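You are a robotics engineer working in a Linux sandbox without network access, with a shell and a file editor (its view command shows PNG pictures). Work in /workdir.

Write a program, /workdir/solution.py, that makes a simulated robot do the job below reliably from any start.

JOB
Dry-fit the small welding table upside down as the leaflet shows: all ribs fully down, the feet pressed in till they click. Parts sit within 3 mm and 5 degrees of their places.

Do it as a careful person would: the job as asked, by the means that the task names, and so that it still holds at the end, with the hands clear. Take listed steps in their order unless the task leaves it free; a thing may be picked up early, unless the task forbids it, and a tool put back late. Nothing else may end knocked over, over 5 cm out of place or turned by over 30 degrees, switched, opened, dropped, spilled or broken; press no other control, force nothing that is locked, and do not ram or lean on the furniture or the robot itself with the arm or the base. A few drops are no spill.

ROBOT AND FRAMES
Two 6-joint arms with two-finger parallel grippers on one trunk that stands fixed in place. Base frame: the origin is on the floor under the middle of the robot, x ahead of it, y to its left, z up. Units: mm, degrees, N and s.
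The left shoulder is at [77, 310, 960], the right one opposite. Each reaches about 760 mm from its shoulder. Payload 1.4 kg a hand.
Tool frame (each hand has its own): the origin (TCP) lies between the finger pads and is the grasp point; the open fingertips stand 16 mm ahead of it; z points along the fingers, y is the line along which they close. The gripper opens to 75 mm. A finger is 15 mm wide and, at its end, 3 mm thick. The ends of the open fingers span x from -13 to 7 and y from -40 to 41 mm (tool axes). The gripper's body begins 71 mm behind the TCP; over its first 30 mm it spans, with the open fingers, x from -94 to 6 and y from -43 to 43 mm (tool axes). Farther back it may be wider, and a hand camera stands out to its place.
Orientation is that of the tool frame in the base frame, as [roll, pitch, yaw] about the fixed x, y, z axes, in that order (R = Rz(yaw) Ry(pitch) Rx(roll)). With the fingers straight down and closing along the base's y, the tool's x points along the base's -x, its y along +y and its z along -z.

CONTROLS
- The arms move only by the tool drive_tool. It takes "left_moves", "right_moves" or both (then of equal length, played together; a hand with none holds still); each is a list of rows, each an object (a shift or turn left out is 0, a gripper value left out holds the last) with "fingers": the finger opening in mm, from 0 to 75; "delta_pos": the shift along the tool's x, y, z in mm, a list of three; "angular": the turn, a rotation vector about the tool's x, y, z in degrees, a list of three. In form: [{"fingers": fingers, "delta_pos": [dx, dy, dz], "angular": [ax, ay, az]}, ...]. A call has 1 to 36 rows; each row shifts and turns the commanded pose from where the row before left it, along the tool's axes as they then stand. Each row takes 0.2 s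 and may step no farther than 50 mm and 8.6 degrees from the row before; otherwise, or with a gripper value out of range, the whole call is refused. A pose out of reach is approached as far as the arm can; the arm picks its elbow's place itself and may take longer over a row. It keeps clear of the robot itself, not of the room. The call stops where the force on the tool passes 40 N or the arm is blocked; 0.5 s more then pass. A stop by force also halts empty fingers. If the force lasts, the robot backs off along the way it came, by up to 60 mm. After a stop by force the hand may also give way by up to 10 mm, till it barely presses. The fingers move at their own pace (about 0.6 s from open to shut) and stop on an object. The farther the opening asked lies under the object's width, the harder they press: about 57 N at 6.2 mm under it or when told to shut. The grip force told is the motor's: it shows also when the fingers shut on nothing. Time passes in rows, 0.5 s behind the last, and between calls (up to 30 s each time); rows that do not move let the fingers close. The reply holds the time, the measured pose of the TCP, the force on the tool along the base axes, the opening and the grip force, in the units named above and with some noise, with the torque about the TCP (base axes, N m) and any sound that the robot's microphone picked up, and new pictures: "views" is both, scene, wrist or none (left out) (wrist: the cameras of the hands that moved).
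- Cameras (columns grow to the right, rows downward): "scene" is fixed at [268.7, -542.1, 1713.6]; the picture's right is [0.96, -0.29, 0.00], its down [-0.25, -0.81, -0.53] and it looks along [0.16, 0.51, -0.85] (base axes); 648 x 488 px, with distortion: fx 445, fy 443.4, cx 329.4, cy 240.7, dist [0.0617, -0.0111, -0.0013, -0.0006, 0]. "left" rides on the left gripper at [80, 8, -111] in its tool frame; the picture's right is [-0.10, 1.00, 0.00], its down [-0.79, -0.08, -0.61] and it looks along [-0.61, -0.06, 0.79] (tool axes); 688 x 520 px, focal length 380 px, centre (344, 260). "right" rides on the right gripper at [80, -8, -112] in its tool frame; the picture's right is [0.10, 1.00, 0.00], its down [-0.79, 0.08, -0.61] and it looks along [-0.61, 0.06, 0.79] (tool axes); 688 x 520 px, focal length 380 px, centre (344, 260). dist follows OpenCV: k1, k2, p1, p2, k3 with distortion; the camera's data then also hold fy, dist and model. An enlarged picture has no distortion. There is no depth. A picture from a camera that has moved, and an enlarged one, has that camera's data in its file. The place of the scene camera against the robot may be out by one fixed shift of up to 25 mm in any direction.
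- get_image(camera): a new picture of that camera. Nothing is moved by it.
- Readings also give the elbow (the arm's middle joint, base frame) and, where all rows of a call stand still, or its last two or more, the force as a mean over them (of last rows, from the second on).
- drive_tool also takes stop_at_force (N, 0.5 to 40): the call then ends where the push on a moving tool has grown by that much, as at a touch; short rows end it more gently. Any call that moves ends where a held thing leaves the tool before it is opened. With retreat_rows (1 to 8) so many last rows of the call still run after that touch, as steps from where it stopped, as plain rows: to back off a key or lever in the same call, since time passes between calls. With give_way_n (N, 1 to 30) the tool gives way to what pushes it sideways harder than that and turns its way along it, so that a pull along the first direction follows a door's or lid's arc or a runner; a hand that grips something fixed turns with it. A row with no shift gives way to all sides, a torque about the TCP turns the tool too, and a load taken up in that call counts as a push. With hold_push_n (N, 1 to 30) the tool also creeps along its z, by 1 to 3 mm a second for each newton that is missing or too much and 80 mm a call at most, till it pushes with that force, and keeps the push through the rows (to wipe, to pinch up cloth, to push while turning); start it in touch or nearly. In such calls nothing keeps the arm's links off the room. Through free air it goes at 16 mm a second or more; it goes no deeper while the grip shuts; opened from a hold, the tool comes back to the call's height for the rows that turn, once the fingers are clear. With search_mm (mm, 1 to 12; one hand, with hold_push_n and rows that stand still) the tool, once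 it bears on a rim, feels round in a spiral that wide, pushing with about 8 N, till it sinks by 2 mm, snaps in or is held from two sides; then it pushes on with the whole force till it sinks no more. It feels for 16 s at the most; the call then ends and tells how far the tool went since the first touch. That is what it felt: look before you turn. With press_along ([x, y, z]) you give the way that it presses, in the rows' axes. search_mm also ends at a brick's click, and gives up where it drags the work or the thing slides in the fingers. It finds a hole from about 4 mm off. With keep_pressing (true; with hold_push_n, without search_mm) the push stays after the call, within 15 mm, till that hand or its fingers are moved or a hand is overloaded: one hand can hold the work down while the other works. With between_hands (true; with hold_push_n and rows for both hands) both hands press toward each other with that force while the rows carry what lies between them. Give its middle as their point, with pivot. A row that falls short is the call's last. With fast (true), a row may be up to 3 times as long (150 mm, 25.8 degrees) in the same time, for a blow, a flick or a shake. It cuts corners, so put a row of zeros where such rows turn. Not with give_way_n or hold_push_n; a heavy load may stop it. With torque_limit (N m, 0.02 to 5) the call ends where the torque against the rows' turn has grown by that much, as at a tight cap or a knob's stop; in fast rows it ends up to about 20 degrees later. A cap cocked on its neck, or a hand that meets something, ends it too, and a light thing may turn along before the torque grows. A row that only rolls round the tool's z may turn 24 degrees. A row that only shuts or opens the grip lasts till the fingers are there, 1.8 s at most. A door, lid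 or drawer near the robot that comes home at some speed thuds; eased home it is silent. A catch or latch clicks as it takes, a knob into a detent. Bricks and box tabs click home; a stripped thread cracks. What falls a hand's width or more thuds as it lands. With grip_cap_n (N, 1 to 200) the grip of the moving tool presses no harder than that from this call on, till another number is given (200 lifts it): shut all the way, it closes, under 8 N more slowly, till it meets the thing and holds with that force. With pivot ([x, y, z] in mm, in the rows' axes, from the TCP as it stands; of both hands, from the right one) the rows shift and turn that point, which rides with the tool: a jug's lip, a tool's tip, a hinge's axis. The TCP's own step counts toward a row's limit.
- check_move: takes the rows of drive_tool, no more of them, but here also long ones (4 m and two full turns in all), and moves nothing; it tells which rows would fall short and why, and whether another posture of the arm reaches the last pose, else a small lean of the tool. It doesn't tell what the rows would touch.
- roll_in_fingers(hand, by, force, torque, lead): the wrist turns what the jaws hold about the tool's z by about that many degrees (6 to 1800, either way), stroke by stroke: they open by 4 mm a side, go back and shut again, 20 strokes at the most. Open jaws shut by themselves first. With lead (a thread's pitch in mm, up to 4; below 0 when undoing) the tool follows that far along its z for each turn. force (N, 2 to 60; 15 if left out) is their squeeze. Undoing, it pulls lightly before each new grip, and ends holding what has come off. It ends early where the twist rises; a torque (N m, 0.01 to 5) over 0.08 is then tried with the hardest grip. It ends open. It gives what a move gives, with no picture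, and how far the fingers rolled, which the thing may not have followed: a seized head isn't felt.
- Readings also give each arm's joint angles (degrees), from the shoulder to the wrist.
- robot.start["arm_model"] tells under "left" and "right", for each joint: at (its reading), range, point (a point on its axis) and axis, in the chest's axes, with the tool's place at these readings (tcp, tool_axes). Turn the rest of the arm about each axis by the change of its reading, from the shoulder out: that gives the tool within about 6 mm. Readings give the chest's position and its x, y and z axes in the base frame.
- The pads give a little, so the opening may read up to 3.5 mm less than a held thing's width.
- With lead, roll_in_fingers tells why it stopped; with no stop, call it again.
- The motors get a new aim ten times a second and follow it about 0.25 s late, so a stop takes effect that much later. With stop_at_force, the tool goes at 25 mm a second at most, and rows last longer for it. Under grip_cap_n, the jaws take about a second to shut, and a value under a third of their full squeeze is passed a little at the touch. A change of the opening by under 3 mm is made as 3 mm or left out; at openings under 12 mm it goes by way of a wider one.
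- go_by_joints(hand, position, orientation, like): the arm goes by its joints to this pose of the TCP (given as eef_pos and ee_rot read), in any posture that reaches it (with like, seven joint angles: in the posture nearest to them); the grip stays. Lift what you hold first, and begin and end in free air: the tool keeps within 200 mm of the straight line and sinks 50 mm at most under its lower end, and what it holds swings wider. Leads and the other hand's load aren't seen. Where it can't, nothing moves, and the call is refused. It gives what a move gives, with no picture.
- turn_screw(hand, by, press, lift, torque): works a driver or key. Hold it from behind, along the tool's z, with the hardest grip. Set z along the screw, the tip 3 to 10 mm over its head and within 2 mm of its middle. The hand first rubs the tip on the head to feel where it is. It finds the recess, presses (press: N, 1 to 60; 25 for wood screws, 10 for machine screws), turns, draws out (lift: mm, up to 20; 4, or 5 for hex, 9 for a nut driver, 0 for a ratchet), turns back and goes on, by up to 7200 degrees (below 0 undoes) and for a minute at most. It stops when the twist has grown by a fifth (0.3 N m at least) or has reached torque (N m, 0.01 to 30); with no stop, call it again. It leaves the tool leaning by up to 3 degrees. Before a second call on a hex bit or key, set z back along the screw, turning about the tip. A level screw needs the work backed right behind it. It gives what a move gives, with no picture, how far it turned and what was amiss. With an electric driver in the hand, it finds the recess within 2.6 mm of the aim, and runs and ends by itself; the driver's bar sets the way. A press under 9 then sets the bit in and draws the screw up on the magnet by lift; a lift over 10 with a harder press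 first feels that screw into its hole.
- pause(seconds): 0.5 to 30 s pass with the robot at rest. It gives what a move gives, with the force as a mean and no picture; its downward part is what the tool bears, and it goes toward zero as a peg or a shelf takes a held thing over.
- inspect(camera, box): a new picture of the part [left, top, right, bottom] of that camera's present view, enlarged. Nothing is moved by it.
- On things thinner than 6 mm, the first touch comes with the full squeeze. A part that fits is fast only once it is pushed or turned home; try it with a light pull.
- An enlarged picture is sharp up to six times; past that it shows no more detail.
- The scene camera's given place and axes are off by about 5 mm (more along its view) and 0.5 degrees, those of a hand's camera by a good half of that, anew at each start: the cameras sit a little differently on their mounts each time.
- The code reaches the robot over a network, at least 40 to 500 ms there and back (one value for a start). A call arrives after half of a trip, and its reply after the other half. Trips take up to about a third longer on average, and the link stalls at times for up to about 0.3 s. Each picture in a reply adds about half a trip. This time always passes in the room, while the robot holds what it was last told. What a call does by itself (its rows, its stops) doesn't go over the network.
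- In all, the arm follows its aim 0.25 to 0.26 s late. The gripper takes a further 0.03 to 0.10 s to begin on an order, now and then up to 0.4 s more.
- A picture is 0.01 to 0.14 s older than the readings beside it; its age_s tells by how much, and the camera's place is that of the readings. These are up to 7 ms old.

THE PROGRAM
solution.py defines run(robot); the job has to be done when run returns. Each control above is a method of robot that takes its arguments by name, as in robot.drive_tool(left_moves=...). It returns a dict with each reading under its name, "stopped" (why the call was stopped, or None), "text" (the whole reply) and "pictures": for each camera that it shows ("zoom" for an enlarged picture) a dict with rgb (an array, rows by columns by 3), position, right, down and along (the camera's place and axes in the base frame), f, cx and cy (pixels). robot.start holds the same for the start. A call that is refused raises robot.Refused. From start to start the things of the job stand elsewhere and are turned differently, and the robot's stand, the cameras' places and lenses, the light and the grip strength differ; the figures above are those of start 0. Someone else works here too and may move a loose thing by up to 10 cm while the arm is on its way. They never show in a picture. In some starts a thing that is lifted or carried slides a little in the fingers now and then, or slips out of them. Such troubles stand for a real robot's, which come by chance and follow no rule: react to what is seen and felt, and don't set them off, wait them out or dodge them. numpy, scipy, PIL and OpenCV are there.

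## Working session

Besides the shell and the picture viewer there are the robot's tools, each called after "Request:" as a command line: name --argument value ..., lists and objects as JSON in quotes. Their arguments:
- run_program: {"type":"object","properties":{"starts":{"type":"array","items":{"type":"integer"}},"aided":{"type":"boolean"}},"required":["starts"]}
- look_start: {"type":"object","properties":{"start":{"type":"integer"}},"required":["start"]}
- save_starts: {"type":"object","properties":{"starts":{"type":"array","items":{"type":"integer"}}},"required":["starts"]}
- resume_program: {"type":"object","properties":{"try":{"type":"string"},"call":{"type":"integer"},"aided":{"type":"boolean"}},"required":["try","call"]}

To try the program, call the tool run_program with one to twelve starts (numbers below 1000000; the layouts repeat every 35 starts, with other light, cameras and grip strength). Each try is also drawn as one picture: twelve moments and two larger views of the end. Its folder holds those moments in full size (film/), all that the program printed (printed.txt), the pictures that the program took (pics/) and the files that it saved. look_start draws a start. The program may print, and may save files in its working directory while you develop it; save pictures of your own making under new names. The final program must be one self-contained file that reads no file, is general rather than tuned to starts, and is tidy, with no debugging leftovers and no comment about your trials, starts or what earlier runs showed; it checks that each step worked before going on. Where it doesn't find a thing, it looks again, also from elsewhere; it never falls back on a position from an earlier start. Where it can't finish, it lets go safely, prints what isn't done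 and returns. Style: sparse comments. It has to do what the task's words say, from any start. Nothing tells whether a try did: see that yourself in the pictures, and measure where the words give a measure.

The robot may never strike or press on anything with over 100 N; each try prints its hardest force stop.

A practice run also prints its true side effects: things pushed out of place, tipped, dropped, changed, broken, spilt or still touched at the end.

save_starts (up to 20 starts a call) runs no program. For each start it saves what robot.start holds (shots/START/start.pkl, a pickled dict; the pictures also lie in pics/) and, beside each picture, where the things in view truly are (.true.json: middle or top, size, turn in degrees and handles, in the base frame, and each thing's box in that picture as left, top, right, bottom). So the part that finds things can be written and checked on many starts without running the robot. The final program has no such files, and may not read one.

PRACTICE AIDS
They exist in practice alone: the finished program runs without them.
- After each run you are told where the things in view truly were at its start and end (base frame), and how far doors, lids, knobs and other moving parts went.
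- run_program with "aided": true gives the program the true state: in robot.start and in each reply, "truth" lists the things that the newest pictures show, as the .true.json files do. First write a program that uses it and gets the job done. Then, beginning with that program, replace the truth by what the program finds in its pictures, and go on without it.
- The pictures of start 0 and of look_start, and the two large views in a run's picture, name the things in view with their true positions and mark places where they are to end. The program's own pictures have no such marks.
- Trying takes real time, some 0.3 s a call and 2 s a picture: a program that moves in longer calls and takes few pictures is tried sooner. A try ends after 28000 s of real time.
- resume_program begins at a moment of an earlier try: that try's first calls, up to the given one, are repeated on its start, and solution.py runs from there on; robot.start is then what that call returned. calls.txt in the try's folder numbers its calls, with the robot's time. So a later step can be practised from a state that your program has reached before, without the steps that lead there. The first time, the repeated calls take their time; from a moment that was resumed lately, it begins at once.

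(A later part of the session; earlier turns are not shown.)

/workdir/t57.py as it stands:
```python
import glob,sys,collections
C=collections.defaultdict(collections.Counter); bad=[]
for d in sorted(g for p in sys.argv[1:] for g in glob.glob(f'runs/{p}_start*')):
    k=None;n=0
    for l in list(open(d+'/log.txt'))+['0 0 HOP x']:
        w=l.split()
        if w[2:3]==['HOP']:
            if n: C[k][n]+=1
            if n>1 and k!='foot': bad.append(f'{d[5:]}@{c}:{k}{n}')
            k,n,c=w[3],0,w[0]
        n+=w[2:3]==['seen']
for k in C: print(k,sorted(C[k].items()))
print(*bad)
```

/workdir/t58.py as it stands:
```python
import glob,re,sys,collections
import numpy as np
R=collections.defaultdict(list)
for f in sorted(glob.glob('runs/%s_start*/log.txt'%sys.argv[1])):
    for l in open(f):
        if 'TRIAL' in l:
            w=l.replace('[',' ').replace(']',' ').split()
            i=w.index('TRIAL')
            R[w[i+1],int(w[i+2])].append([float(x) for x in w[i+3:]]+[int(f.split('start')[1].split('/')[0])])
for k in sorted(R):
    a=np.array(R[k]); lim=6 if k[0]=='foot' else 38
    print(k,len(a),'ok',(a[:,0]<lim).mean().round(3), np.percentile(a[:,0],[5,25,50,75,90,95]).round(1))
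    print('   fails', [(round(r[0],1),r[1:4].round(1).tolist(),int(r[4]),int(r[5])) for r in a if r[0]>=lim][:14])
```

Request:
run_program --starts '[46,49,64,65,67,68,69,70,71,73,74,75]' --aided true

```text
start 46: the program ran to its end; ended at 3101 s after 1180 calls; force stops 0; side effects: none; picture: runs/038_start46/film.png
truly, at the start (base frame, mm): slotted table plate middle [436.0, -95.0, 743.0], turned 76.0 degrees; long tabbed rib middle [454.0, 224.0, 773.0], turned -1.0 degrees; long tabbed rib middle [453.0, 188.0, 773.0], turned -1.0 degrees; long tabbed rib middle [453.0, 152.0, 773.0], turned -1.0 degrees; long tabbed rib middle [453.0, 116.0, 773.0], turned -1.0 degrees; short cross rib middle [518.0, -316.0, 770.0], turned 10.0 degrees; short cross rib middle [524.0, -352.0, 770.0], turned 10.0 degrees; short cross rib middle [531.0, -387.0, 770.0], turned 10.0 degrees; short cross rib middle [537.0, -422.0, 770.0], turned 10.0 degrees; short cross rib middle [543.0, -458.0, 770.0], turned 10.0 degrees; short cross rib middle [550.0, -493.0, 770.0], turned 10.0 degrees; square tube leg middle [321.0, 316.0, 800.0], turned -25.0 degrees; square tube leg middle [447.0, 311.0, 800.0], turned -148.0 degrees; square tube leg middle [517.0, 329.0, 800.0], turned 141.0 degrees; square tube leg middle [629.0, 286.0, 800.0], turned 176.0 degrees; push-in foot middle [290.0, -318.0, 752.0], turned -93.0 degrees
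truly, at the end (base frame, mm): slotted table plate middle [331.0, -90.0, 743.0], turned 91.0 degrees; long tabbed rib middle [380.0, -89.0, 765.0], turned -89.0 degrees; long tabbed rib middle [416.0, -89.0, 765.0], turned -89.0 degrees; long tabbed rib middle [282.0, -90.0, 765.0], turned -89.0 degrees; long tabbed rib middle [246.0, -91.0, 765.0], turned -89.0 degrees; short cross rib middle [331.0, -123.0, 768.0], turned 1.0 degrees; short cross rib middle [330.0, -57.0, 768.0], turned 1.0 degrees; short cross rib middle [333.0, -225.0, 768.0], turned 1.0 degrees; short cross rib middle [332.0, -189.0, 768.0], turned 1.0 degrees; short cross rib middle [329.0, 9.0, 768.0], turned 1.0 degrees; short cross rib middle [329.0, 45.0, 768.0], turned 1.0 degrees; square tube leg middle [396.0, 28.0, 806.0], turned -89.0 degrees; square tube leg middle [400.0, -206.0, 806.0], turned 91.0 degrees; square tube leg middle [266.0, -208.0, 806.0], turned 91.0 degrees; square tube leg middle [262.0, 27.0, 806.0], turned 91.0 degrees; push-in foot middle [262.0, 27.0, 866.0], turned -180.0 degrees
The table is dry-fitted.

start 49: the program ran to its end; ended at 1846 s after 753 calls; force stops 0; side effects: st cross1 is still touched; picture: runs/038_start49/film.png
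truly, at the start (base frame, mm): slotted table plate middle [502.0, 6.0, 743.0], turned 95.0 degrees; long tabbed rib middle [479.0, 315.0, 773.0], turned -6.0 degrees; long tabbed rib middle [475.0, 279.0, 773.0], turned -6.0 degrees; long tabbed rib middle [471.0, 243.0, 773.0], turned -6.0 degrees; long tabbed rib middle [468.0, 207.0, 773.0], turned -6.0 degrees; short cross rib middle [483.0, -194.0, 770.0], turned 7.0 degrees; short cross rib middle [487.0, -229.0, 770.0], turned 7.0 degrees; short cross rib middle [492.0, -265.0, 770.0], turned 7.0 degrees; short cross rib middle [497.0, -301.0, 770.0], turned 7.0 degrees; short cross rib middle [501.0, -336.0, 770.0], turned 7.0 degrees; short cross rib middle [506.0, -372.0, 770.0], turned 7.0 degrees; square tube leg middle [662.0, 309.0, 800.0], turned -10.0 degrees; square tube leg middle [530.0, 414.0, 800.0], turned -24.0 degrees; square tube leg middle [340.0, 385.0, 800.0], turned 42.0 degrees; square tube leg middle [404.0, 406.0, 800.0], turned 171.0 degrees; push-in foot middle [348.0, -514.0, 752.0], turned 76.0 degrees
truly, at the end (base frame, mm): slotted table plate middle [360.0, -43.0, 743.0], turned 82.0 degrees; long tabbed rib middle [474.0, -437.0, 801.0], turned -171.0 degrees; long tabbed rib middle [482.0, -471.0, 784.0], turned -172.0 degrees; long tabbed rib middle [308.0, -36.0, 765.0], turned -98.0 degrees; long tabbed rib middle [279.0, -31.0, 765.0], turned -98.0 degrees; short cross rib middle [425.0, -395.0, 810.0], turned -77.0 degrees; short cross rib middle [340.0, -132.0, 832.0], turned 5.0 degrees; short cross rib middle [496.0, -383.0, 813.0], turned -81.0 degrees; short cross rib middle [532.0, -352.0, 770.0], turned -11.0 degrees; short cross rib middle [525.0, -387.0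, 770.0], turned -11.0 degrees; short cross rib middle [518.0, -423.0, 770.0], turned -11.0 degrees; square tube leg middle [662.0, 309.0, 800.0], turned -10.0 degrees; square tube leg middle [530.0, 414.0, 800.0], turned -24.0 degrees; square tube leg middle [340.0, 385.0, 800.0], turned 42.0 degrees; square tube leg middle [404.0, 406.0, 800.0], turned 171.0 degrees; push-in foot middle [347.0, -511.0, 755.0], turned 75.0 degrees
                  ~~^~~
ZeroDivisionError: division by zero

start 64: the program ran to its end; ended at 2682 s after 1002 calls; force stops 0; side effects: none; picture: runs/038_start64/film.png
truly, at the start (base frame, mm): slotted table plate middle [483.0, -3.0, 743.0], turned -82.0 degrees; long tabbed rib middle [374.0, 328.0, 773.0], turned 8.0 degrees; long tabbed rib middle [379.0, 292.0, 773.0], turned 8.0 degrees; long tabbed rib middle [384.0, 257.0, 773.0], turned 8.0 degrees; long tabbed rib middle [389.0, 221.0, 773.0], turned 8.0 degrees; short cross rib middle [525.0, -235.0, 770.0], turned -12.0 degrees; short cross rib middle [517.0, -271.0, 770.0], turned -12.0 degrees; short cross rib middle [510.0, -306.0, 770.0], turned -12.0 degrees; short cross rib middle [503.0, -341.0, 770.0], turned -12.0 degrees; short cross rib middle [495.0, -376.0, 770.0], turned -12.0 degrees; short cross rib middle [488.0, -411.0, 770.0], turned -12.0 degrees; square tube leg middle [452.0, 405.0, 800.0], turned 7.0 degrees; square tube leg middle [365.0, 474.0, 800.0], turned 82.0 degrees; square tube leg middle [552.0, 393.0, 800.0], turned 90.0 degrees; square tube leg middle [531.0, 472.0, 800.0], turned -87.0 degrees; push-in foot middle [277.0, -23.0, 752.0], turned -163.0 degrees
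truly, at the end (base frame, mm): slotted table plate middle [474.0, -8.0, 743.0], turned -84.0 degrees; long tabbed rib middle [389.0, -18.0, 765.0], turned -84.0 degrees; long tabbed rib middle [425.0, -14.0, 765.0], turned -84.0 degrees; long tabbed rib middle [523.0, -3.0, 765.0], turned -84.0 degrees; long tabbed rib middle [558.0, 1.0, 765.0], turned -84.0 degrees; short cross rib middle [459.0, 126.0, 768.0], turned 6.0 degrees; short cross rib middle [463.0, 90.0, 768.0], turned 6.0 degrees; short cross rib middle [484.0, -107.0, 768.0], turned 6.0 degrees; short cross rib middle [488.0, -143.0, 768.0], turned 6.0 degrees; short cross rib middle [470.0, 25.0, 768.0], turned 6.0 degrees; short cross rib middle [477.0, -41.0, 768.0], turned 6.0 degrees; square tube leg middle [528.0, 115.0, 806.0], turned 6.0 degrees; square tube leg middle [553.0, -118.0, 806.0], turned -84.0 degrees; square tube leg middle [394.0, 101.0, 806.0], turned -174.0 degrees; square tube leg middle [419.0, -132.0, 806.0], turned -174.0 degrees; push-in foot middle [553.0, -118.0, 866.0], turned 96.0 degrees
The table is dry-fitted.

start 65: the program ran to its end; ended at 2976 s after 1074 calls; force stops 0; side effects: none; picture: runs/038_start65/film.png
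truly, at the start (base frame, mm): slotted table plate middle [480.0, 26.0, 743.0], turned -91.0 degrees; long tabbed rib middle [385.0, 406.0, 773.0], turned 8.0 degrees; long tabbed rib middle [391.0, 370.0, 773.0], turned 8.0 degrees; long tabbed rib middle [396.0, 335.0, 773.0], turned 8.0 degrees; long tabbed rib middle [401.0, 299.0, 773.0], turned 8.0 degrees; short cross rib middle [519.0, -178.0, 770.0], turned 12.0 degrees; short cross rib middle [527.0, -214.0, 770.0], turned 12.0 degrees; short cross rib middle [534.0, -249.0, 770.0], turned 12.0 degrees; short cross rib middle [542.0, -284.0, 770.0], turned 12.0 degrees; short cross rib middle [549.0, -319.0, 770.0], turned 12.0 degrees; short cross rib middle [556.0, -355.0, 770.0], turned 12.0 degrees; square tube leg middle [282.0, 142.0, 800.0], turned 39.0 degrees; square tube leg middle [365.0, 539.0, 800.0], turned 66.0 degrees; square tube leg middle [637.0, 266.0, 800.0], turned -102.0 degrees; square tube leg middle [558.0, 242.0, 800.0], turned -84.0 degrees; push-in foot middle [285.0, -185.0, 752.0], turned 16.0 degrees
truly, at the end (base frame, mm): slotted table plate middle [471.0, 27.0, 743.0], turned -78.0 degrees; long tabbed rib middle [554.0, 45.0, 765.0], turned -78.0 degrees; long tabbed rib middle [519.0, 37.0, 765.0], turned -78.0 degrees; long tabbed rib middle [423.0, 16.0, 765.0], turned -78.0 degrees; long tabbed rib middle [388.0, 9.0, 765.0], turned 102.0 degrees; short cross rib middle [464.0, 59.0, 768.0], turned 12.0 degrees; short cross rib middle [500.0, -105.0, 768.0], turned 12.0 degrees; short cross rib middle [478.0, -6.0, 768.0], turned 12.0 degrees; short cross rib middle [492.0, -70.0, 768.0], turned 12.0 degrees; short cross rib middle [450.0, 124.0, 768.0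], turned 12.0 degrees; short cross rib middle [443.0, 159.0, 768.0], turned -168.0 degrees; square tube leg middle [562.0, -73.0, 806.0], turned 12.0 degrees; square tube leg middle [512.0, 155.0, 806.0], turned 12.0 degrees; square tube leg middle [381.0, 127.0, 806.0], turned -78.0 degrees; square tube leg middle [431.0, -102.0, 806.0], turned -168.0 degrees; push-in foot middle [431.0, -102.0, 866.0], turned -77.0 degrees
The table is dry-fitted.

start 67: the program ran to its end; ended at 2472 s after 956 calls; force stops 0; side effects: none; picture: runs/038_start67/film.png
truly, at the start (base frame, mm): slotted table plate middle [451.0, -72.0, 743.0], turned -88.0 degrees; long tabbed rib middle [372.0, 275.0, 773.0], turned 2.0 degrees; long tabbed rib middle [373.0, 239.0, 773.0], turned 2.0 degrees; long tabbed rib middle [374.0, 203.0, 773.0], turned 2.0 degrees; long tabbed rib middle [375.0, 167.0, 773.0], turned 2.0 degrees; short cross rib middle [447.0, -279.0, 770.0], turned 4.0 degrees; short cross rib middle [449.0, -315.0, 770.0], turned 4.0 degrees; short cross rib middle [451.0, -351.0, 770.0], turned 4.0 degrees; short cross rib middle [453.0, -386.0, 770.0], turned 4.0 degrees; short cross rib middle [456.0, -422.0, 770.0], turned 4.0 degrees; short cross rib middle [458.0, -458.0, 770.0], turned 4.0 degrees; square tube leg middle [399.0, 339.0, 800.0], turned 167.0 degrees; square tube leg middle [279.0, 342.0, 800.0], turned 45.0 degrees; square tube leg middle [298.0, 426.0, 800.0], turned 34.0 degrees; square tube leg middle [509.0, 426.0, 800.0], turned 137.0 degrees; push-in foot middle [390.0, -589.0, 752.0], turned -168.0 degrees
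truly, at the end (base frame, mm): slotted table plate middle [442.0, -68.0, 743.0], turned -84.0 degrees; long tabbed rib middle [357.0, -78.0, 765.0], turned -84.0 degrees; long tabbed rib middle [392.0, -74.0, 765.0], turned -84.0 degrees; long tabbed rib middle [490.0, -63.0, 765.0], turned -84.0 degrees; long tabbed rib middle [526.0, -59.0, 765.0], turned 96.0 degrees; short cross rib middle [445.0, -101.0, 768.0], turned 6.0 degrees; short cross rib middle [437.0, -36.0, 768.0], turned 6.0 degrees; short cross rib middle [456.0, -202.0, 768.0], turned 6.0 degrees; short cross rib middle [452.0, -167.0, 768.0], turned 6.0 degrees; short cross rib middle [430.0, 31.0, 768.0], turned 6.0 degrees; short cross rib middle [426.0, 66.0, 768.0], turned 6.0 degrees; square tube leg middle [495.0, 56.0, 806.0], turned -174.0 degrees; square tube leg middle [521.0, -177.0, 806.0], turned 6.0 degrees; square tube leg middle [362.0, 41.0, 806.0], turned 7.0 degrees; square tube leg middle [387.0, -192.0, 806.0], turned 6.0 degrees; push-in foot middle [362.0, 41.0, 866.0], turned -83.0 degrees
The table is dry-fitted.

start 68: the program ran to its end; ended at 3758 s after 1363 calls; force stops 0; side effects: none; picture: runs/038_start68/film.png
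truly, at the start (base frame, mm): slotted table plate middle [376.0, -98.0, 743.0], turned -139.0 degrees; long tabbed rib middle [425.0, 235.0, 773.0], turned 1.0 degrees; long tabbed rib middle [426.0, 199.0, 773.0], turned 1.0 degrees; long tabbed rib middle [426.0, 163.0, 773.0], turned 1.0 degrees; long tabbed rib middle [427.0, 127.0, 773.0], turned 1.0 degrees; short cross rib middle [510.0, -337.0, 770.0], turned -3.0 degrees; short cross rib middle [509.0, -373.0, 770.0], turned -3.0 degrees; short cross rib middle [507.0, -409.0, 770.0], turned -3.0 degrees; short cross rib middle [505.0, -445.0, 770.0], turned -3.0 degrees; short cross rib middle [504.0, -481.0, 770.0], turned -3.0 degrees; short cross rib middle [502.0, -517.0, 770.0], turned -3.0 degrees; square tube leg middle [234.0, 189.0, 800.0], turned -69.0 degrees; square tube leg middle [547.0, 318.0, 800.0], turned -176.0 degrees; square tube leg middle [308.0, 300.0, 800.0], turned 0.0 degrees; square tube leg middle [604.0, 16.0, 800.0], turned 54.0 degrees; push-in foot middle [365.0, -438.0, 752.0], turned 31.0 degrees
truly, at the end (base frame, mm): slotted table plate middle [336.0, -73.0, 743.0], turned -95.0 degrees; long tabbed rib middle [420.0, -80.0, 765.0], turned -95.0 degrees; long tabbed rib middle [385.0, -77.0, 765.0], turned -95.0 degrees; long tabbed rib middle [287.0, -68.0, 765.0], turned -95.0 degrees; long tabbed rib middle [251.0, -65.0, 765.0], turned -95.0 degrees; short cross rib middle [348.0, 62.0, 768.0], turned -5.0 degrees; short cross rib middle [333.0, -106.0, 768.0], turned -5.0 degrees; short cross rib middle [339.0, -40.0, 768.0], turned -5.0 degrees; short cross rib middle [344.0, 26.0, 768.0], turned -5.0 degrees; short cross rib middle [327.0, -172.0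, 768.0], turned -5.0 degrees; short cross rib middle [323.0, -208.0, 768.0], turned -5.0 degrees; square tube leg middle [413.0, 38.0, 806.0], turned -95.0 degrees; square tube leg middle [259.0, -184.0, 806.0], turned 85.0 degrees; square tube leg middle [279.0, 50.0, 806.0], turned -95.0 degrees; square tube leg middle [392.0, -195.0, 806.0], turned 85.0 degrees; push-in foot middle [279.0, 50.0, 866.0], turned -96.0 degrees
The table is dry-fitted.

start 69: the program ran to its end; ended at 2495 s after 937 calls; force stops 0; side effects: none; picture: runs/038_start69/film.png
truly, at the start (base frame, mm): slotted table plate middle [426.0, -41.0, 743.0], turned -89.0 degrees; long tabbed rib middle [387.0, 267.0, 773.0], turned -6.0 degrees; long tabbed rib middle [383.0, 231.0, 773.0], turned -6.0 degrees; long tabbed rib middle [379.0, 195.0, 773.0], turned -6.0 degrees; long tabbed rib middle [375.0, 160.0, 773.0], turned -6.0 degrees; short cross rib middle [484.0, -271.0, 770.0], turned 16.0 degrees; short cross rib middle [494.0, -306.0, 770.0], turned 16.0 degrees; short cross rib middle [503.0, -341.0, 770.0], turned 16.0 degrees; short cross rib middle [513.0, -375.0, 770.0], turned 16.0 degrees; short cross rib middle [523.0, -410.0, 770.0], turned 16.0 degrees; short cross rib middle [532.0, -445.0, 770.0], turned 16.0 degrees; square tube leg middle [434.0, 351.0, 800.0], turned 108.0 degrees; square tube leg middle [483.0, 414.0, 800.0], turned -84.0 degrees; square tube leg middle [383.0, 371.0, 800.0], turned 97.0 degrees; square tube leg middle [607.0, 288.0, 800.0], turned -82.0 degrees; push-in foot middle [275.0, -480.0, 752.0], turned -1.0 degrees
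truly, at the end (base frame, mm): slotted table plate middle [418.0, -39.0, 743.0], turned -87.0 degrees; long tabbed rib middle [332.0, -43.0, 765.0], turned -87.0 degrees; long tabbed rib middle [368.0, -41.0, 765.0], turned -87.0 degrees; long tabbed rib middle [466.0, -36.0, 765.0], turned -87.0 degrees; long tabbed rib middle [502.0, -35.0, 765.0], turned -87.0 degrees; short cross rib middle [415.0, -6.0, 768.0], turned 3.0 degrees; short cross rib middle [419.0, -72.0, 768.0], turned 3.0 degrees; short cross rib middle [410.0, 96.0, 768.0], turned 3.0 degrees; short cross rib middle [412.0, 60.0, 768.0], turned 3.0 degrees; short cross rib middle [422.0, -138.0, 768.0], turned 3.0 degrees; short cross rib middle [424.0, -174.0, 768.0], turned 3.0 degrees; square tube leg middle [344.0, 75.0, 806.0], turned 93.0 degrees; square tube leg middle [356.0, -159.0, 806.0], turned -177.0 degrees; square tube leg middle [478.0, 81.0, 806.0], turned 93.0 degrees; square tube leg middle [490.0, -153.0, 806.0], turned -177.0 degrees; push-in foot middle [490.0, -153.0, 866.0], turned 94.0 degrees
The table is dry-fitted.

start 70: the program ran to its end; ended at 2369 s after 930 calls; force stops 0; side effects: none; picture: runs/038_start70/film.png
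truly, at the start (base frame, mm): slotted table plate middle [494.0, -7.0, 743.0], turned -159.0 degrees; long tabbed rib middle [504.0, 297.0, 773.0], turned -3.0 degrees; long tabbed rib middle [502.0, 261.0, 773.0], turned -3.0 degrees; long tabbed rib middle [500.0, 225.0, 773.0], turned -3.0 degrees; long tabbed rib middle [498.0, 189.0, 773.0], turned -3.0 degrees; short cross rib middle [567.0, -210.0, 770.0], turned -1.0 degrees; short cross rib middle [567.0, -246.0, 770.0], turned -1.0 degrees; short cross rib middle [566.0, -282.0, 770.0], turned -1.0 degrees; short cross rib middle [566.0, -318.0, 770.0], turned -1.0 degrees; short cross rib middle [566.0, -354.0, 770.0], turned -1.0 degrees; short cross rib middle [565.0, -390.0, 770.0], turned -1.0 degrees; square tube leg middle [540.0, 405.0, 800.0], turned -153.0 degrees; square tube leg middle [402.0, 399.0, 800.0], turned 58.0 degrees; square tube leg middle [448.0, 510.0, 800.0], turned 64.0 degrees; square tube leg middle [390.0, 496.0, 800.0], turned 113.0 degrees; push-in foot middle [343.0, -293.0, 752.0], turned -155.0 degrees
truly, at the end (base frame, mm): slotted table plate middle [430.0, -40.0, 743.0], turned 170.0 degrees; long tabbed rib middle [444.0, 44.0, 765.0], turned -10.0 degrees; long tabbed rib middle [438.0, 9.0, 765.0], turned -10.0 degrees; long tabbed rib middle [421.0, -88.0, 765.0], turned -10.0 degrees; long tabbed rib middle [415.0, -123.0, 765.0], turned -10.0 degrees; short cross rib middle [297.0, -17.0, 768.0], turned 80.0 degrees; short cross rib middle [563.0, -63.0, 768.0], turned 80.0 degrees; short cross rib middle [462.0, -46.0, 768.0], turned 80.0 degrees; short cross rib middle [397.0, -34.0, 768.0], turned 80.0 degrees; short cross rib middle [527.0, -57.0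, 768.0], turned 80.0 degrees; short cross rib middle [332.0, -23.0, 768.0], turned 80.0 degrees; square tube leg middle [533.0, -126.0, 806.0], turned 170.0 degrees; square tube leg middle [557.0, 6.0, 806.0], turned -10.0 degrees; square tube leg middle [303.0, -86.0, 806.0], turned -100.0 degrees; square tube leg middle [326.0, 46.0, 806.0], turned 80.0 degrees; push-in foot middle [326.0, 46.0, 866.0], turned -10.0 degrees
The table is dry-fitted.

start 71: the program ran to its end; ended at 2522 s after 998 calls; force stops 0; side effects: none; picture: runs/038_start71/film.png
truly, at the start (base frame, mm): slotted table plate middle [421.0, -62.0, 743.0], turned -176.0 degrees; long tabbed rib middle [423.0, 329.0, 773.0], turned -8.0 degrees; long tabbed rib middle [418.0, 293.0, 773.0], turned -8.0 degrees; long tabbed rib middle [414.0, 257.0, 773.0], turned -8.0 degrees; long tabbed rib middle [409.0, 221.0, 773.0], turned -8.0 degrees; short cross rib middle [417.0, -214.0, 770.0], turned 2.0 degrees; short cross rib middle [419.0, -250.0, 770.0], turned 2.0 degrees; short cross rib middle [420.0, -286.0, 770.0], turned 2.0 degrees; short cross rib middle [421.0, -322.0, 770.0], turned 2.0 degrees; short cross rib middle [423.0, -357.0, 770.0], turned 2.0 degrees; short cross rib middle [424.0, -393.0, 770.0], turned 2.0 degrees; square tube leg middle [303.0, 448.0, 800.0], turned -100.0 degrees; square tube leg middle [289.0, 139.0, 800.0], turned -22.0 degrees; square tube leg middle [231.0, 172.0, 800.0], turned -163.0 degrees; square tube leg middle [286.0, 534.0, 800.0], turned -6.0 degrees; push-in foot middle [560.0, -427.0, 752.0], turned 27.0 degrees
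truly, at the end (base frame, mm): slotted table plate middle [418.0, -61.0, 743.0], turned -177.0 degrees; long tabbed rib middle [422.0, -146.0, 765.0], turned 3.0 degrees; long tabbed rib middle [413.0, 24.0, 765.0], turned 3.0 degrees; long tabbed rib middle [415.0, -12.0, 765.0], turned 3.0 degrees; long tabbed rib middle [420.0, -110.0, 765.0], turned 3.0 degrees; short cross rib middle [283.0, -68.0, 768.0], turned 93.0 degrees; short cross rib middle [319.0, -66.0, 768.0], turned 93.0 degrees; short cross rib middle [384.0, -63.0, 768.0], turned 93.0 degrees; short cross rib middle [450.0, -59.0, 768.0], turned 93.0 degrees; short cross rib middle [517.0, -55.0, 768.0], turned 93.0 degrees; short cross rib middle [552.0, -54.0, 768.0], turned 93.0 degrees; square tube leg middle [297.0, 0.0, 806.0], turned -178.0 degrees; square tube leg middle [538.0, -122.0, 806.0], turned -87.0 degrees; square tube leg middle [304.0, -134.0, 806.0], turned 93.0 degrees; square tube leg middle [531.0, 12.0, 806.0], turned 3.0 degrees; push-in foot middle [297.0, 0.0, 866.0], turned -178.0 degrees
The table is dry-fitted.

start 73: the program ran to its end; ended at 2592 s after 971 calls; force stops 0; side effects: none; picture: runs/038_start73/film.png
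truly, at the start (base frame, mm): slotted table plate middle [438.0, -8.0, 743.0], turned 4.0 degrees; long tabbed rib middle [427.0, 281.0, 773.0], turned 24.0 degrees; long tabbed rib middle [441.0, 248.0, 773.0], turned 24.0 degrees; long tabbed rib middle [456.0, 215.0, 773.0], turned 24.0 degrees; long tabbed rib middle [470.0, 182.0, 773.0], turned 24.0 degrees; short cross rib middle [488.0, -242.0, 770.0], turned -2.0 degrees; short cross rib middle [486.0, -278.0, 770.0], turned -2.0 degrees; short cross rib middle [485.0, -314.0, 770.0], turned -2.0 degrees; short cross rib middle [484.0, -350.0, 770.0], turned -2.0 degrees; short cross rib middle [483.0, -386.0, 770.0], turned -2.0 degrees; short cross rib middle [482.0, -422.0, 770.0], turned -2.0 degrees; square tube leg middle [371.0, 482.0, 800.0], turned 94.0 degrees; square tube leg middle [570.0, 386.0, 800.0], turned 105.0 degrees; square tube leg middle [306.0, 388.0, 800.0], turned 80.0 degrees; square tube leg middle [402.0, 385.0, 800.0], turned -79.0 degrees; push-in foot middle [255.0, -328.0, 752.0], turned 90.0 degrees
truly, at the end (base frame, mm): slotted table plate middle [396.0, -37.0, 743.0], turned -27.0 degrees; long tabbed rib middle [434.0, 40.0, 765.0], turned -27.0 degrees; long tabbed rib middle [418.0, 8.0, 765.0], turned -27.0 degrees; long tabbed rib middle [374.0, -80.0, 765.0], turned -27.0 degrees; long tabbed rib middle [358.0, -112.0, 765.0], turned -27.0 degrees; short cross rib middle [517.0, -97.0, 768.0], turned 63.0 degrees; short cross rib middle [367.0, -21.0, 768.0], turned 63.0 degrees; short cross rib middle [426.0, -51.0, 768.0], turned 63.0 degrees; short cross rib middle [485.0, -81.0, 768.0], turned 63.0 degrees; short cross rib middle [308.0, 8.0, 768.0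], turned 63.0 degrees; short cross rib middle [276.0, 25.0, 768.0], turned 63.0 degrees; square tube leg middle [531.0, -30.0, 806.0], turned 63.0 degrees; square tube leg middle [261.0, -43.0, 806.0], turned 64.0 degrees; square tube leg middle [471.0, -150.0, 806.0], turned -27.0 degrees; square tube leg middle [322.0, 76.0, 806.0], turned -117.0 degrees; push-in foot middle [261.0, -43.0, 866.0], turned -116.0 degrees
The table is dry-fitted.

start 74: the program ran to its end; ended at 2440 s after 972 calls; force stops 0; side effects: none; picture: runs/038_start74/film.png
truly, at the start (base frame, mm): slotted table plate middle [494.0, -72.0, 743.0], turned 177.0 degrees; long tabbed rib middle [455.0, 216.0, 773.0], turned 0.0 degrees; long tabbed rib middle [455.0, 180.0, 773.0], turned 0.0 degrees; long tabbed rib middle [455.0, 144.0, 773.0], turned 0.0 degrees; long tabbed rib middle [455.0, 108.0, 773.0], turned 0.0 degrees; short cross rib middle [430.0, -296.0, 770.0], turned 2.0 degrees; short cross rib middle [431.0, -332.0, 770.0], turned 2.0 degrees; short cross rib middle [432.0, -368.0, 770.0], turned 2.0 degrees; short cross rib middle [434.0, -404.0, 770.0], turned 2.0 degrees; short cross rib middle [435.0, -440.0, 770.0], turned 2.0 degrees; short cross rib middle [436.0, -476.0, 770.0], turned 2.0 degrees; square tube leg middle [313.0, 286.0, 800.0], turned -13.0 degrees; square tube leg middle [533.0, 355.0, 800.0], turned -132.0 degrees; square tube leg middle [715.0, 167.0, 800.0], turned 160.0 degrees; square tube leg middle [696.0, 279.0, 800.0], turned -135.0 degrees; push-in foot middle [392.0, -232.0, 752.0], turned -98.0 degrees
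truly, at the end (base frame, mm): slotted table plate middle [364.0, -50.0, 743.0], turned 178.0 degrees; long tabbed rib middle [367.0, 34.0, 765.0], turned -2.0 degrees; long tabbed rib middle [365.0, -1.0, 765.0], turned -2.0 degrees; long tabbed rib middle [362.0, -100.0, 765.0], turned -2.0 degrees; long tabbed rib middle [360.0, -136.0, 765.0], turned -2.0 degrees; short cross rib middle [396.0, -52.0, 768.0], turned 88.0 degrees; short cross rib middle [330.0, -50.0, 768.0], turned 88.0 degrees; short cross rib middle [462.0, -54.0, 768.0], turned 88.0 degrees; short cross rib middle [498.0, -56.0, 768.0], turned 88.0 degrees; short cross rib middle [265.0, -47.0, 768.0], turned 88.0 degrees; short cross rib middle [228.0, -46.0, 768.0], turned 88.0 degrees; square tube leg middle [483.0, 12.0, 806.0], turned -92.0 degrees; square tube leg middle [478.0, -122.0, 806.0], turned 178.0 degrees; square tube leg middle [249.0, 21.0, 806.0], turned 88.0 degrees; square tube leg middle [244.0, -113.0, 806.0], turned -92.0 degrees; push-in foot middle [478.0, -122.0, 866.0], turned -92.0 degrees
The table is dry-fitted.

start 75: the program ran to its end; ended at 2949 s after 965 calls; force stops 0; side effects: none; picture: runs/038_start75/film.png
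truly, at the start (base frame, mm): slotted table plate middle [540.0, 7.0, 743.0], turned 38.0 degrees; long tabbed rib middle [465.0, 335.0, 773.0], turned -2.0 degrees; long tabbed rib middle [464.0, 300.0, 773.0], turned -2.0 degrees; long tabbed rib middle [462.0, 264.0, 773.0], turned -2.0 degrees; long tabbed rib middle [461.0, 228.0, 773.0], turned -2.0 degrees; short cross rib middle [566.0, -242.0, 770.0], turned 8.0 degrees; short cross rib middle [571.0, -277.0, 770.0], turned 8.0 degrees; short cross rib middle [575.0, -313.0, 770.0], turned 8.0 degrees; short cross rib middle [580.0, -349.0, 770.0], turned 8.0 degrees; short cross rib middle [585.0, -384.0, 770.0], turned 8.0 degrees; short cross rib middle [590.0, -420.0, 770.0], turned 8.0 degrees; square tube leg middle [592.0, 417.0, 800.0], turned -130.0 degrees; square tube leg middle [776.0, 294.0, 800.0], turned 97.0 degrees; square tube leg middle [502.0, 446.0, 800.0], turned 15.0 degrees; square tube leg middle [709.0, 399.0, 800.0], turned 153.0 degrees; push-in foot middle [324.0, 136.0, 752.0], turned -30.0 degrees
truly, at the end (base frame, mm): slotted table plate middle [416.0, -25.0, 743.0], turned -7.0 degrees; long tabbed rib middle [422.0, 23.0, 765.0], turned -7.0 degrees; long tabbed rib middle [427.0, 59.0, 765.0], turned -7.0 degrees; long tabbed rib middle [405.0, -110.0, 765.0], turned -7.0 degrees; long tabbed rib middle [410.0, -74.0, 765.0], turned -7.0 degrees; short cross rib middle [449.0, -30.0, 768.0], turned 82.0 degrees; short cross rib middle [383.0, -21.0, 768.0], turned 82.0 degrees; short cross rib middle [550.0, -43.0, 768.0], turned 82.0 degrees; short cross rib middle [514.0, -38.0, 768.0], turned 82.0 degrees; short cross rib middle [318.0, -13.0, 768.0], turned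 83.0 degrees; short cross rib middle [282.0, -8.0, 768.0], turned 83.0 degrees; square tube leg middle [523.0, -107.0, 806.0], turned 173.0 degrees; square tube leg middle [291.0, -77.0, 806.0], turned 173.0 degrees; square tube leg middle [541.0, 26.0, 806.0], turned -7.0 degrees; square tube leg middle [309.0, 56.0, 806.0], turned 83.0 degrees; push-in foot middle [541.0, 26.0, 866.0], turned 83.0 degrees
The table is dry-fitted.
```

```bash
cd /workdir && ./S 38 | cut -c1-400; python t58.py 038 | grep -v fails; python t57.py 038; ./R 38 49 | cut -c1-220 | head -90
```

```text
46: ins 22 snap 4 hops 22 stops 0 612:Lost foot pick 910:Jammed('a part does not go in') [<FrameSummary 928:Lost foot trials  1180 3101 END cpu 139.27
49: ins 30 snap 0 hops 13 stops 0 253:Jammed('a part does not go in') [<FrameSummary 333:Jammed('a part does not go in') [<FrameSummary 418:Jammed('a part does not go in') [<FrameSummary 509:Jammed('a part does not go in') [<FrameSummary 650:Jammed('a part does not go in') [<FrameSummary 732:Jammed('a part does not go in') [<FrameSummary 753:('the part or the plate is out of sight') [<Fr 753:CRASH
64: ins 19 snap 4 hops 20 stops 0 429:Lost leg trials  1002 2682 END cpu 93.14
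65: ins 18 snap 4 hops 23 stops 0 81:Lost long trials 107:Lost long stand_up 187:Lost long trials  1074 2976 END cpu 153.86
67: ins 19 snap 4 hops 19 stops 0  956 2472 END cpu 70.63
68: ins 26 snap 4 hops 30 stops 0 171:Lost long trials 225:Lost long trials 291:Jammed('a part is not fully down') [<FrameSumm 865:('a part has left its place') [<FrameSummary f 901:Lost leg pick 1142:Jammed('a part does not go in') [<FrameSummar 1154:Lost foot pick  1363 3758 END cpu 237.00
69: ins 18 snap 4 hops 19 stops 0  937 2495 END cpu 72.38
70: ins 18 snap 4 hops 18 stops 0  930 2369 END cpu 64.87
71: ins 18 snap 4 hops 18 stops 0 50:('a part was not found') []   998 2522 END cpu 75.77
73: ins 19 snap 4 hops 19 stops 0  971 2592 END cpu 73.86
74: ins 18 snap 4 hops 19 stops 0  972 2440 END cpu 69.59
75: ins 19 snap 4 hops 21 stops 0 766:Lost foot trials  965 2948 END cpu 91.46
('foot', 0) 86 ok 0.733 [-0.2  1.9  2.8  9.1 11.7 12.3]
('foot', 1) 86 ok 0.86 [ 0.9  1.8  2.7  3.5  9.4 11. ]
('foot', 2) 86 ok 0.872 [ 0.9  2.   3.   3.6  9.7 10.8]
('foot', 3) 86 ok 0.919 [0.6 1.8 2.7 3.4 4.7 9.2]
('foot', 4) 86 ok 0.779 [ 0.1  1.7  2.7  3.8 11.7 12. ]
('foot', 5) 86 ok 0.884 [ 0.4  1.6  2.5  3.4  9.1 11.9]
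long [(1, 47), (2, 2)]
cross [(1, 67), (2, 1), (4, 6)]
leg [(1, 45)]
foot [(1, 43), (2, 2), (4, 2)]
038_start49@182:cross4 038_start49@262:cross4 038_start49@342:cross4 038_start49@427:cross4 038_start49@573:cross4 038_start49@659:cross4 038_start64@267:cross2 038_start67@106:long2 038_start73@152:long2
== 49 ins 30
!253:Jammeda part does not go in  !333:Jammeda part does not go in  !418:Jammeda part does not go in  !509:Jammeda part does not go in  !650:Jammeda part does not go in  !732:Jammeda part does not go in  !753:the part or
```

```bash
cd /workdir && awk '$1>=60 && $1<=262' runs/038_start49/log.txt | grep -v "still\| go \| plate \|watch" | cut -c1-170
```

```text
61 135 in holes [1.4 0.3 -1.4 0.2 0.0 0.2]
63 137 web 49.50 [0.3 1.2 -1.7 0.3 0.1 0.0]
64 138 drag [9.6 137.6 -0.0] [-1.2 0.0 -2.0] -0.01 [-1.5 -1.1 0.4] 49.50
65 140 drag [9.8 135.3 -0.2] [-2.3 0.0 -2.0] -0.02 [-1.4 -1.5 0.5] 49.50
66 141 drag [9.3 132.1 -0.4] [-3.3 -0.1 -2.0] -0.04 [-1.2 -1.2 0.4] 49.50
67 142 drag [8.9 126.3 -0.5] [-4.1 -0.1 -2.0] -0.05 [-0.8 -0.8 0.3] 49.50
68 143 drag [8.3 120.1 -0.7] [-4.7 -0.2 -2.0] -0.07 [-0.9 -0.8 0.3] 49.50
69 144 drag [9.1 112.1 -1.1] [-5.2 -0.2 -2.0] -0.11 [-0.8 -0.5 0.2] 49.50
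70 146 drag [8.3 104.2 -1.1] [-5.7 -0.2 -2.0] -0.11 [-0.5 -0.2 0.3] 49.50
71 147 drag [8.1 96.5 -1.1] [-6.2 -0.1 -2.0] -0.12 [-0.2 -0.0 0.3] 49.50
72 148 drag [7.8 86.0 -1.1] [-6.3 -0.1 -2.0] -0.14 [-0.1 0.2 0.3] 49.50
73 149 drag [7.2 76.1 -1.0] [-6.6 -0.0 -2.0] -0.14 [-0.0 0.1 0.3] 49.50
74 150 drag [7.2 65.3 -1.1] [-6.7 0.1 -2.0] -0.17 [0.1 0.1 0.3] 49.50
75 152 drag [6.2 52.9 -1.0] [-6.7 0.1 -2.0] -0.17 [0.3 0.2 0.4] 49.50
76 153 drag [4.9 41.1 -0.9] [-6.7 0.1 -2.0] -0.18 [0.5 0.4 0.4] 49.50
77 154 drag [4.4 29.6 -0.9] [-6.7 0.2 -2.0] -0.20 [0.4 0.4 0.3] 49.50
78 155 drag [3.5 17.8 -0.5] [-6.7 0.3 -2.0] -0.20 [0.5 0.4 0.3] 49.50
79 156 drag [2.5 6.5 -0.3] [-6.8 0.5 -2.0] -0.21 [0.4 0.3 0.4] 49.50
80 158 drag [1.6 -1.7 0.0] [-6.6 0.7 -2.0] -0.21 [0.4 0.5 0.3] 49.50
84 166 HOP long left True 4.38 [469.0 274.5 797.3] [431.7 8.3 790.0] [-1.7 -20.0] 5.00 [0.0 0.0 0.0]
86 174 spot long 0.90 78.77 0.90 [-1.2 -0.4 0.9 -0.1 -0.1 -0.0] #26
88 184 at grasp [2.1 0.2 1.6 -0.1 0.3 -0.1]
89 185 gripped 4.60 [2.6 0.3 1.3 -0.1 0.5 -0.1]
95 205 held long 0.91 70.50 [0.4 -0.0 -0.1 -0.4 -0.0 -0.1] [0.3 0.2 0.3 0.2 0.2 0.2] #27 #28
95 205 held long 0.91 70.49 [0.4 -0.0 -0.1 -0.4 -0.0 -0.1] [0.3 0.2 0.3 0.2 0.2 0.2] #27 #28
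96 210 poised [-0.4 2.9 8.4 5.9 -0.0 0.1]
98 210 held long 0.78 101.71 [-0.0 0.1 0.6 0.0 0.2 0.1] [0.2 0.2 0.2 0.1 0.2 0.1] #29 #30
98 210 held long 0.76 101.71 [-0.0 0.2 0.7 -0.0 0.2 0.1] [0.3 0.2 0.3 0.2 0.2 0.2] #29 #30
99 214 poised [-0.2 2.5 8.2 5.9 0.0 0.1]
100 217 landed [-0.1 3.1 5.9 6.1 0.0 0.0]
101 220 pushed [1.9 0.3 5.3 6.3 -0.3 -0.2]
102 223 upright [0.6 -0.2 0.6 0.0 -0.1 0.0]
104 223 pressed 1.00 143.68 [0.9 -0.1 0.0 0.1 0.1 -0.0] #31
104 223 held long 0.81 70.61 [-0.3 0.1 0.8 0.1 -0.7 0.2] [0.3 0.2 0.3 0.2 0.2 0.1] #31 #32
104 223 held long 0.83 68.01 [-0.1 0.2 1.9 -0.0 -0.2 0.3] [0.3 0.2 0.3 0.2 0.2 0.2] #31 #32
104 223 seen [0.1 -0.2 1.1 0.0 -0.7 0.2]
109 234 check long False 0.85 110.80 [-0.1 0.0 0.1 0.1 0.0 -0.1] #33 #34
109 234 check long True 0.84 175.53 [-0.1 0.0 0.1 -1.5 0.1 -0.0] #33 #34
109 234 HOP long left True 3.99 [473.1 310.6 798.0] [396.3 5.6 790.0] [-1.7 -20.0] 5.00 [0.0 0.0 0.0]
111 243 spot long 0.94 135.01 0.93 [8.3 -1.0 0.6 -1.9 -0.1 -0.0] #35
113 252 at grasp [0.7 0.3 0.4 -0.0 0.2 0.2]
114 254 gripped 4.60 [0.8 0.2 0.3 0.1 0.2 0.2]
119 265 held long 0.73 83.46 [-2.3 0.2 -0.1 -0.5 0.2 0.2] [0.3 0.2 0.2 0.2 0.2 0.2] #36 #37
119 265 held long 0.89 89.02 [-8.3 -0.1 0.2 -0.5 -0.2 -0.2] [0.2 0.1 0.2 0.1 0.2 0.1] #36 #37
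120 270 poised [-0.4 4.4 9.8 6.0 -0.1 0.1]
122 270 held long 0.78 133.34 [0.1 0.0 -0.2 0.1 0.0 0.1] [0.2 0.1 0.2 0.1 0.1 0.1] #38 #39
122 270 held long 0.79 134.29 [0.1 -0.0 -0.1 0.2 -0.1 0.1] [0.2 0.1 0.2 0.1 0.2 0.1] #38 #39
123 274 poised [-0.3 2.3 8.7 5.9 -0.0 0.2]
124 277 landed [0.1 2.7 5.6 5.9 -0.1 0.1]
125 280 pushed [1.5 -0.0 4.0 6.0 -0.5 -0.1]
126 284 upright [0.0 0.0 0.2 0.2 -0.2 -0.1]
128 284 pressed 0.96 189.22 [0.3 -0.3 -0.3 0.0 0.0 -0.1] #40
128 284 held long 0.77 86.09 [-0.0 -0.0 0.4 0.1 -0.7 0.0] [0.2 0.1 0.2 0.2 0.2 0.1] #40 #41
128 284 held long 0.77 88.90 [-0.1 -0.0 0.7 0.1 -1.2 0.1] [0.2 0.1 0.2 0.2 0.2 0.1] #40 #41
128 284 seen [0.3 -0.3 0.8 0.2 -1.0 -0.0]
133 294 check long False 0.81 139.74 [0.1 -0.2 0.0 0.4 0.0 -0.0] #42 #43
133 294 check long True 0.82 141.60 [0.2 -0.2 0.0 0.4 0.1 -0.0] #42 #43
133 294 HOP long left True 3.47 [464.6 238.8 797.3] [298.4 -2.4 790.0] [-1.7 -20.0] 5.00 [0.0 0.0 0.0]
135 303 spot long 0.96 133.33 0.95 [-1.4 0.2 0.6 -1.5 -0.2 0.1] #44
137 312 at grasp [0.7 0.3 0.5 -0.2 0.2 -0.0]
138 313 gripped 4.60 [0.9 0.3 0.8 -0.1 0.1 -0.1]
143 325 held long 0.90 185.28 [1.3 -0.0 -0.3 -0.3 -0.0 -0.1] [0.1 0.2 0.1 0.1 0.1 0.1] #45 #46
143 325 held long 0.91 183.29 [1.2 -0.1 -0.3 -0.3 -0.1 -0.3] [0.1 0.2 0.1 0.1 0.1 0.1] #45 #46
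144 330 poised [-0.1 2.8 7.7 5.9 0.1 -0.0]
146 330 held long 0.89 170.08 [0.0 0.2 0.7 -0.2 -0.2 -0.1] [0.1 0.1 0.2 0.1 0.1 0.1] #47 #48
146 330 held long 0.90 170.16 [0.2 0.2 0.6 -0.1 0.0 0.1] [0.2 0.1 0.2 0.1 0.1 0.1] #47 #48
147 334 poised [-0.4 2.8 8.5 5.9 0.1 -0.0]
148 336 landed [0.6 2.9 6.2 6.1 -0.2 -0.0]
149 340 pushed [1.4 0.8 3.0 6.1 -0.3 -0.1]
150 343 upright [0.0 0.5 1.1 0.1 -0.1 -0.1]
152 343 pressed 0.90 251.80 [-0.0 -0.7 0.1 0.0 0.0 0.1] #49
152 343 held long 0.83 161.36 [-0.2 -0.1 -0.7 0.2 0.0 0.1] [0.1 0.1 0.2 0.1 0.1 0.1] #49 #50
152 343 held long 0.82 163.29 [-0.2 -0.0 -0.7 0.2 0.1 0.1] [0.1 0.2 0.2 0.2 0.1 0.1] #49 #50
152 343 seen [-0.1 -0.1 0.3 0.3 -0.1 -0.1]
157 354 check long False 0.89 192.72 [0.2 -0.3 -0.2 0.2 -0.1 -0.1] #51 #52
157 354 check long True 0.90 192.85 [0.2 -0.3 -0.2 0.2 -0.2 -0.1] #51 #52
157 354 HOP long left True 3.34 [460.5 203.4 797.5] [262.6 -5.3 790.0] [-1.7 -20.0] 5.00 [0.0 0.0 0.0]
159 362 spot long 0.96 129.71 0.96 [-0.6 0.6 0.3 -2.0 0.1 -0.0] #53
161 372 at grasp [2.9 -0.1 1.6 0.1 0.4 0.2]
162 373 gripped 4.60 [2.7 -0.4 1.6 0.1 0.3 0.1]
167 385 held long 0.86 194.39 [0.9 -1.1 -0.6 0.9 0.0 -0.0] [0.1 0.1 0.1 0.1 0.1 0.1] #54 #55
167 385 held long 0.86 194.38 [0.9 -1.1 -0.6 1.0 0.0 -0.0] [0.1 0.1 0.1 0.1 0.1 0.1] #54 #55
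168 390 poised [0.1 2.7 8.6 6.1 0.1 0.3]
170 390 held long 0.91 185.48 [-0.4 0.7 0.8 -0.6 -0.3 -0.1] [0.1 0.1 0.2 0.1 0.1 0.1] #56 #57
170 390 held long 0.92 185.53 [-0.3 0.9 0.7 -0.8 -0.1 -0.0] [0.1 0.1 0.2 0.1 0.1 0.1] #56 #57
172 398 poised [-0.1 2.4 9.2 6.0 0.1 0.2]
173 401 landed [0.1 2.6 6.1 6.0 -0.2 0.3]
174 404 pushed [0.8 1.1 3.0 6.3 -0.2 -0.1]
175 407 upright [0.6 0.0 0.7 0.1 -0.2 -0.2]
177 407 pressed 0.91 250.68 [0.7 0.1 -0.1 -0.0 0.1 -0.1] #58
177 407 held long 0.91 171.72 [0.2 0.2 -0.5 -0.1 0.0 0.1] [0.1 0.1 0.1 0.1 0.1 0.1] #58 #59
177 407 held long 0.90 170.54 [0.2 0.3 -0.7 -0.3 0.1 0.2] [0.1 0.1 0.2 0.2 0.1 0.1] #58 #59
177 407 seen [0.2 0.1 0.1 -0.0 -0.1 -0.1]
182 418 check long False 0.92 231.13 [-0.0 -0.1 0.1 0.3 -0.1 -0.0] #60 #61
182 418 check long True 0.92 229.26 [-0.1 -0.1 0.1 0.4 -0.1 -0.1] #60 #61
182 418 HOP cross right True 3.62 [474.1 -233.6 791.9] [349.8 -31.0 790.0] [-1.7 -20.0] 5.00 [0.0 0.0 0.0]
186 433 spot cross 0.91 84.55 0.89 [20.9 0.9 0.6 -0.4 0.3 -0.0] #62
188 443 at grasp [1.0 -0.3 0.4 0.0 0.2 0.0]
189 444 gripped 4.60 [1.0 -0.1 0.4 0.0 0.2 0.1]
194 460 held cross 0.62 78.44 [1.0 0.4 0.4 -0.2 0.2 -0.2] [0.3 0.2 0.2 0.2 0.2 0.2] #63 #64
194 460 held cross 0.74 77.41 [14.4 0.3 0.2 -0.1 0.3 -0.2] [0.3 0.2 0.2 0.2 0.2 0.1] #63 #64
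196 470 poised [0.9 0.2 47.5 0.0 -0.3 0.0]
198 470 held cross 0.72 77.14 [-1.2 -0.0 0.3 -0.1 -0.2 -0.0] [0.2 0.2 0.2 0.2 0.3 0.1] #65 #66
198 470 held cross 0.72 78.10 [-1.6 -0.0 0.5 -0.1 -0.5 -0.1] [0.3 0.2 0.2 0.2 0.3 0.2] #65 #66
201 482 poised [1.3 0.4 47.1 -0.1 -0.3 0.1]
202 484 landed [2.0 0.9 40.0 0.2 -0.6 0.0]
203 486 lowered [-1.3 -0.1 25.8 0.0 0.2 -0.2]
204 488 lowered [-1.2 0.4 21.0 0.0 0.3 0.0]
205 489 lowered [-0.7 0.4 20.6 0.2 0.1 0.3]
206 493 lowered [-1.2 1.8 20.8 0.5 0.3 0.1]
207 497 lowered [0.5 1.3 21.5 0.4 -0.3 0.3]
209 497 pressed 0.88 553.06 [0.5 -0.9 -0.5 -0.0 -0.2 -0.2] #67
209 497 held cross 0.76 72.65 [0.4 0.1 0.0 -0.3 0.0 -0.2] [0.3 0.2 0.2 0.2 0.3 0.1] #67 #68
209 497 held cross 0.74 71.65 [0.4 0.2 0.1 -0.1 0.1 0.1] [0.3 0.2 0.3 0.2 0.3 0.2] #67 #68
209 497 seen [0.4 0.3 21.8 0.1 -0.5 0.3]
211 504 poised [0.4 -0.2 48.9 -0.0 -0.3 0.2]
213 504 held cross 0.76 76.18 [-0.5 -0.1 0.3 0.3 0.3 0.2] [0.2 0.2 0.2 0.2 0.2 0.1] #69 #70
213 504 held cross 0.77 76.17 [-0.6 -0.1 0.4 0.4 0.4 0.2] [0.3 0.2 0.2 0.2 0.3 0.2] #69 #70
214 509 poised [0.7 0.1 47.2 -0.0 -0.2 0.0]
215 511 landed [1.6 0.8 38.5 0.1 -0.5 0.1]
216 513 lowered [-2.3 0.1 23.3 -0.1 0.7 0.1]
217 515 lowered [0.4 0.8 21.4 0.0 0.0 0.1]
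218 519 lowered [0.7 1.3 22.1 0.4 -0.2 0.1]
219 523 lowered [-0.3 0.4 22.0 0.2 -0.1 0.1]
221 523 pressed 0.90 556.13 [0.6 -0.3 -0.4 0.1 -0.1 -0.1] #71
221 523 held cross 0.77 64.21 [0.2 0.3 -0.2 -0.3 -0.1 0.0] [0.3 0.2 0.3 0.2 0.3 0.1] #71 #72
221 523 held cross 0.77 71.50 [0.0 0.4 -0.2 -0.4 -0.2 0.1] [0.3 0.2 0.3 0.2 0.3 0.2] #71 #72
221 523 seen [-0.6 -0.0 22.0 -0.1 -0.3 0.2]
225 532 held cross 0.75 75.79 [-0.1 -0.3 0.0 0.3 0.3 -0.1] [0.3 0.2 0.3 0.2 0.3 0.1] #73 #74
225 532 held cross 0.75 75.79 [-0.1 -0.4 0.0 0.4 0.4 -0.1] [0.3 0.2 0.3 0.2 0.3 0.1] #73 #74
226 537 poised [0.7 0.3 47.8 0.1 -0.2 0.1]
228 537 held cross 0.73 77.31 [0.3 -0.0 0.3 0.0 -0.1 0.0] [0.2 0.2 0.2 0.2 0.2 0.1] #75 #76
228 537 held cross 0.73 78.33 [0.3 -0.1 0.3 0.1 -0.0 -0.0] [0.3 0.2 0.3 0.2 0.3 0.1] #75 #76
230 545 poised [0.5 -0.0 47.7 -0.1 -0.2 -0.1]
231 548 landed [3.5 3.2 44.9 0.5 -0.8 0.2]
232 549 lowered [0.3 4.3 43.4 0.8 -0.2 0.5]
233 554 lowered [-3.8 0.6 33.3 -0.0 0.8 0.0]
234 555 lowered [0.1 0.6 22.3 -0.1 -0.1 -0.2]
235 557 lowered [0.7 1.5 21.2 0.1 -0.3 0.0]
236 561 lowered [1.1 2.1 22.1 0.1 -0.5 0.2]
237 565 lowered [0.2 0.8 21.7 0.1 -0.1 -0.2]
239 565 pressed 0.89 552.73 [0.4 -1.3 -0.3 -0.1 0.0 0.0] #77
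239 565 held cross 0.76 73.52 [0.7 0.1 0.1 -0.1 0.1 -0.0] [0.2 0.2 0.3 0.1 0.2 0.1] #77 #78
239 565 held cross 0.75 69.58 [1.7 0.1 -0.2 0.0 0.6 0.0] [0.2 0.2 0.3 0.2 0.2 0.1] #77 #78
239 565 seen [0.4 -0.4 21.9 0.1 0.1 -0.2]
241 572 poised [0.1 -0.3 46.7 -0.2 -0.1 0.1]
243 572 held cross 0.68 77.90 [-0.4 -0.1 -0.0 0.1 0.4 0.0] [0.3 0.2 0.2 0.2 0.2 0.1] #79 #80
243 572 held cross 0.67 82.67 [5.7 -0.1 0.2 0.1 -0.0 -0.0] [0.2 0.2 0.3 0.2 0.2 0.1] #79 #80
244 576 poised [0.3 0.2 47.4 -0.0 -0.2 -0.1]
245 579 landed [3.1 2.1 45.3 0.5 -0.8 -0.0]
246 581 lowered [-5.7 -0.5 32.1 0.1 1.2 0.2]
247 582 lowered [-0.8 0.2 22.1 -0.1 0.4 0.2]
248 584 lowered [-1.2 1.0 21.5 0.2 0.1 0.3]
249 588 lowered [2.5 1.3 22.8 0.3 -0.7 0.1]
250 592 lowered [1.3 1.4 22.3 0.5 -0.4 0.1]
252 592 pressed 0.80 546.87 [-0.8 -1.2 -0.8 0.0 0.6 0.1] #81
252 592 held cross 0.76 68.02 [-0.7 0.1 -0.4 0.0 -0.3 0.0] [0.3 0.2 0.3 0.2 0.3 0.1] #81 #82
252 592 held cross 0.73 71.27 [6.5 0.0 -0.1 0.0 -1.1 -0.1] [0.2 0.2 0.3 0.2 0.3 0.1] #81 #82
252 592 seen [1.1 0.3 22.7 0.6 -0.1 0.0]
253 595 False
254 595 held cross 0.97 29.25 [0.5 -0.1 0.2 0.0 0.3 -0.0] [0.5 0.2 0.6 0.2 0.6 0.1] #83
257 606 held cross 0.94 32.25 [0.4 -0.0 0.1 -0.1 0.0 -0.1] [0.6 0.2 0.8 0.2 0.7 0.1] #84
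259 613 set down [0.5 2.7 0.5 0.4 -0.1 -0.1]
262 623 HOP cross right True 3.34 [292.4 -420.4 784.5] [349.4 -31.0 790.0] [-0.9 -10.0] 5.00 [0.0 0.0 0.0]
```

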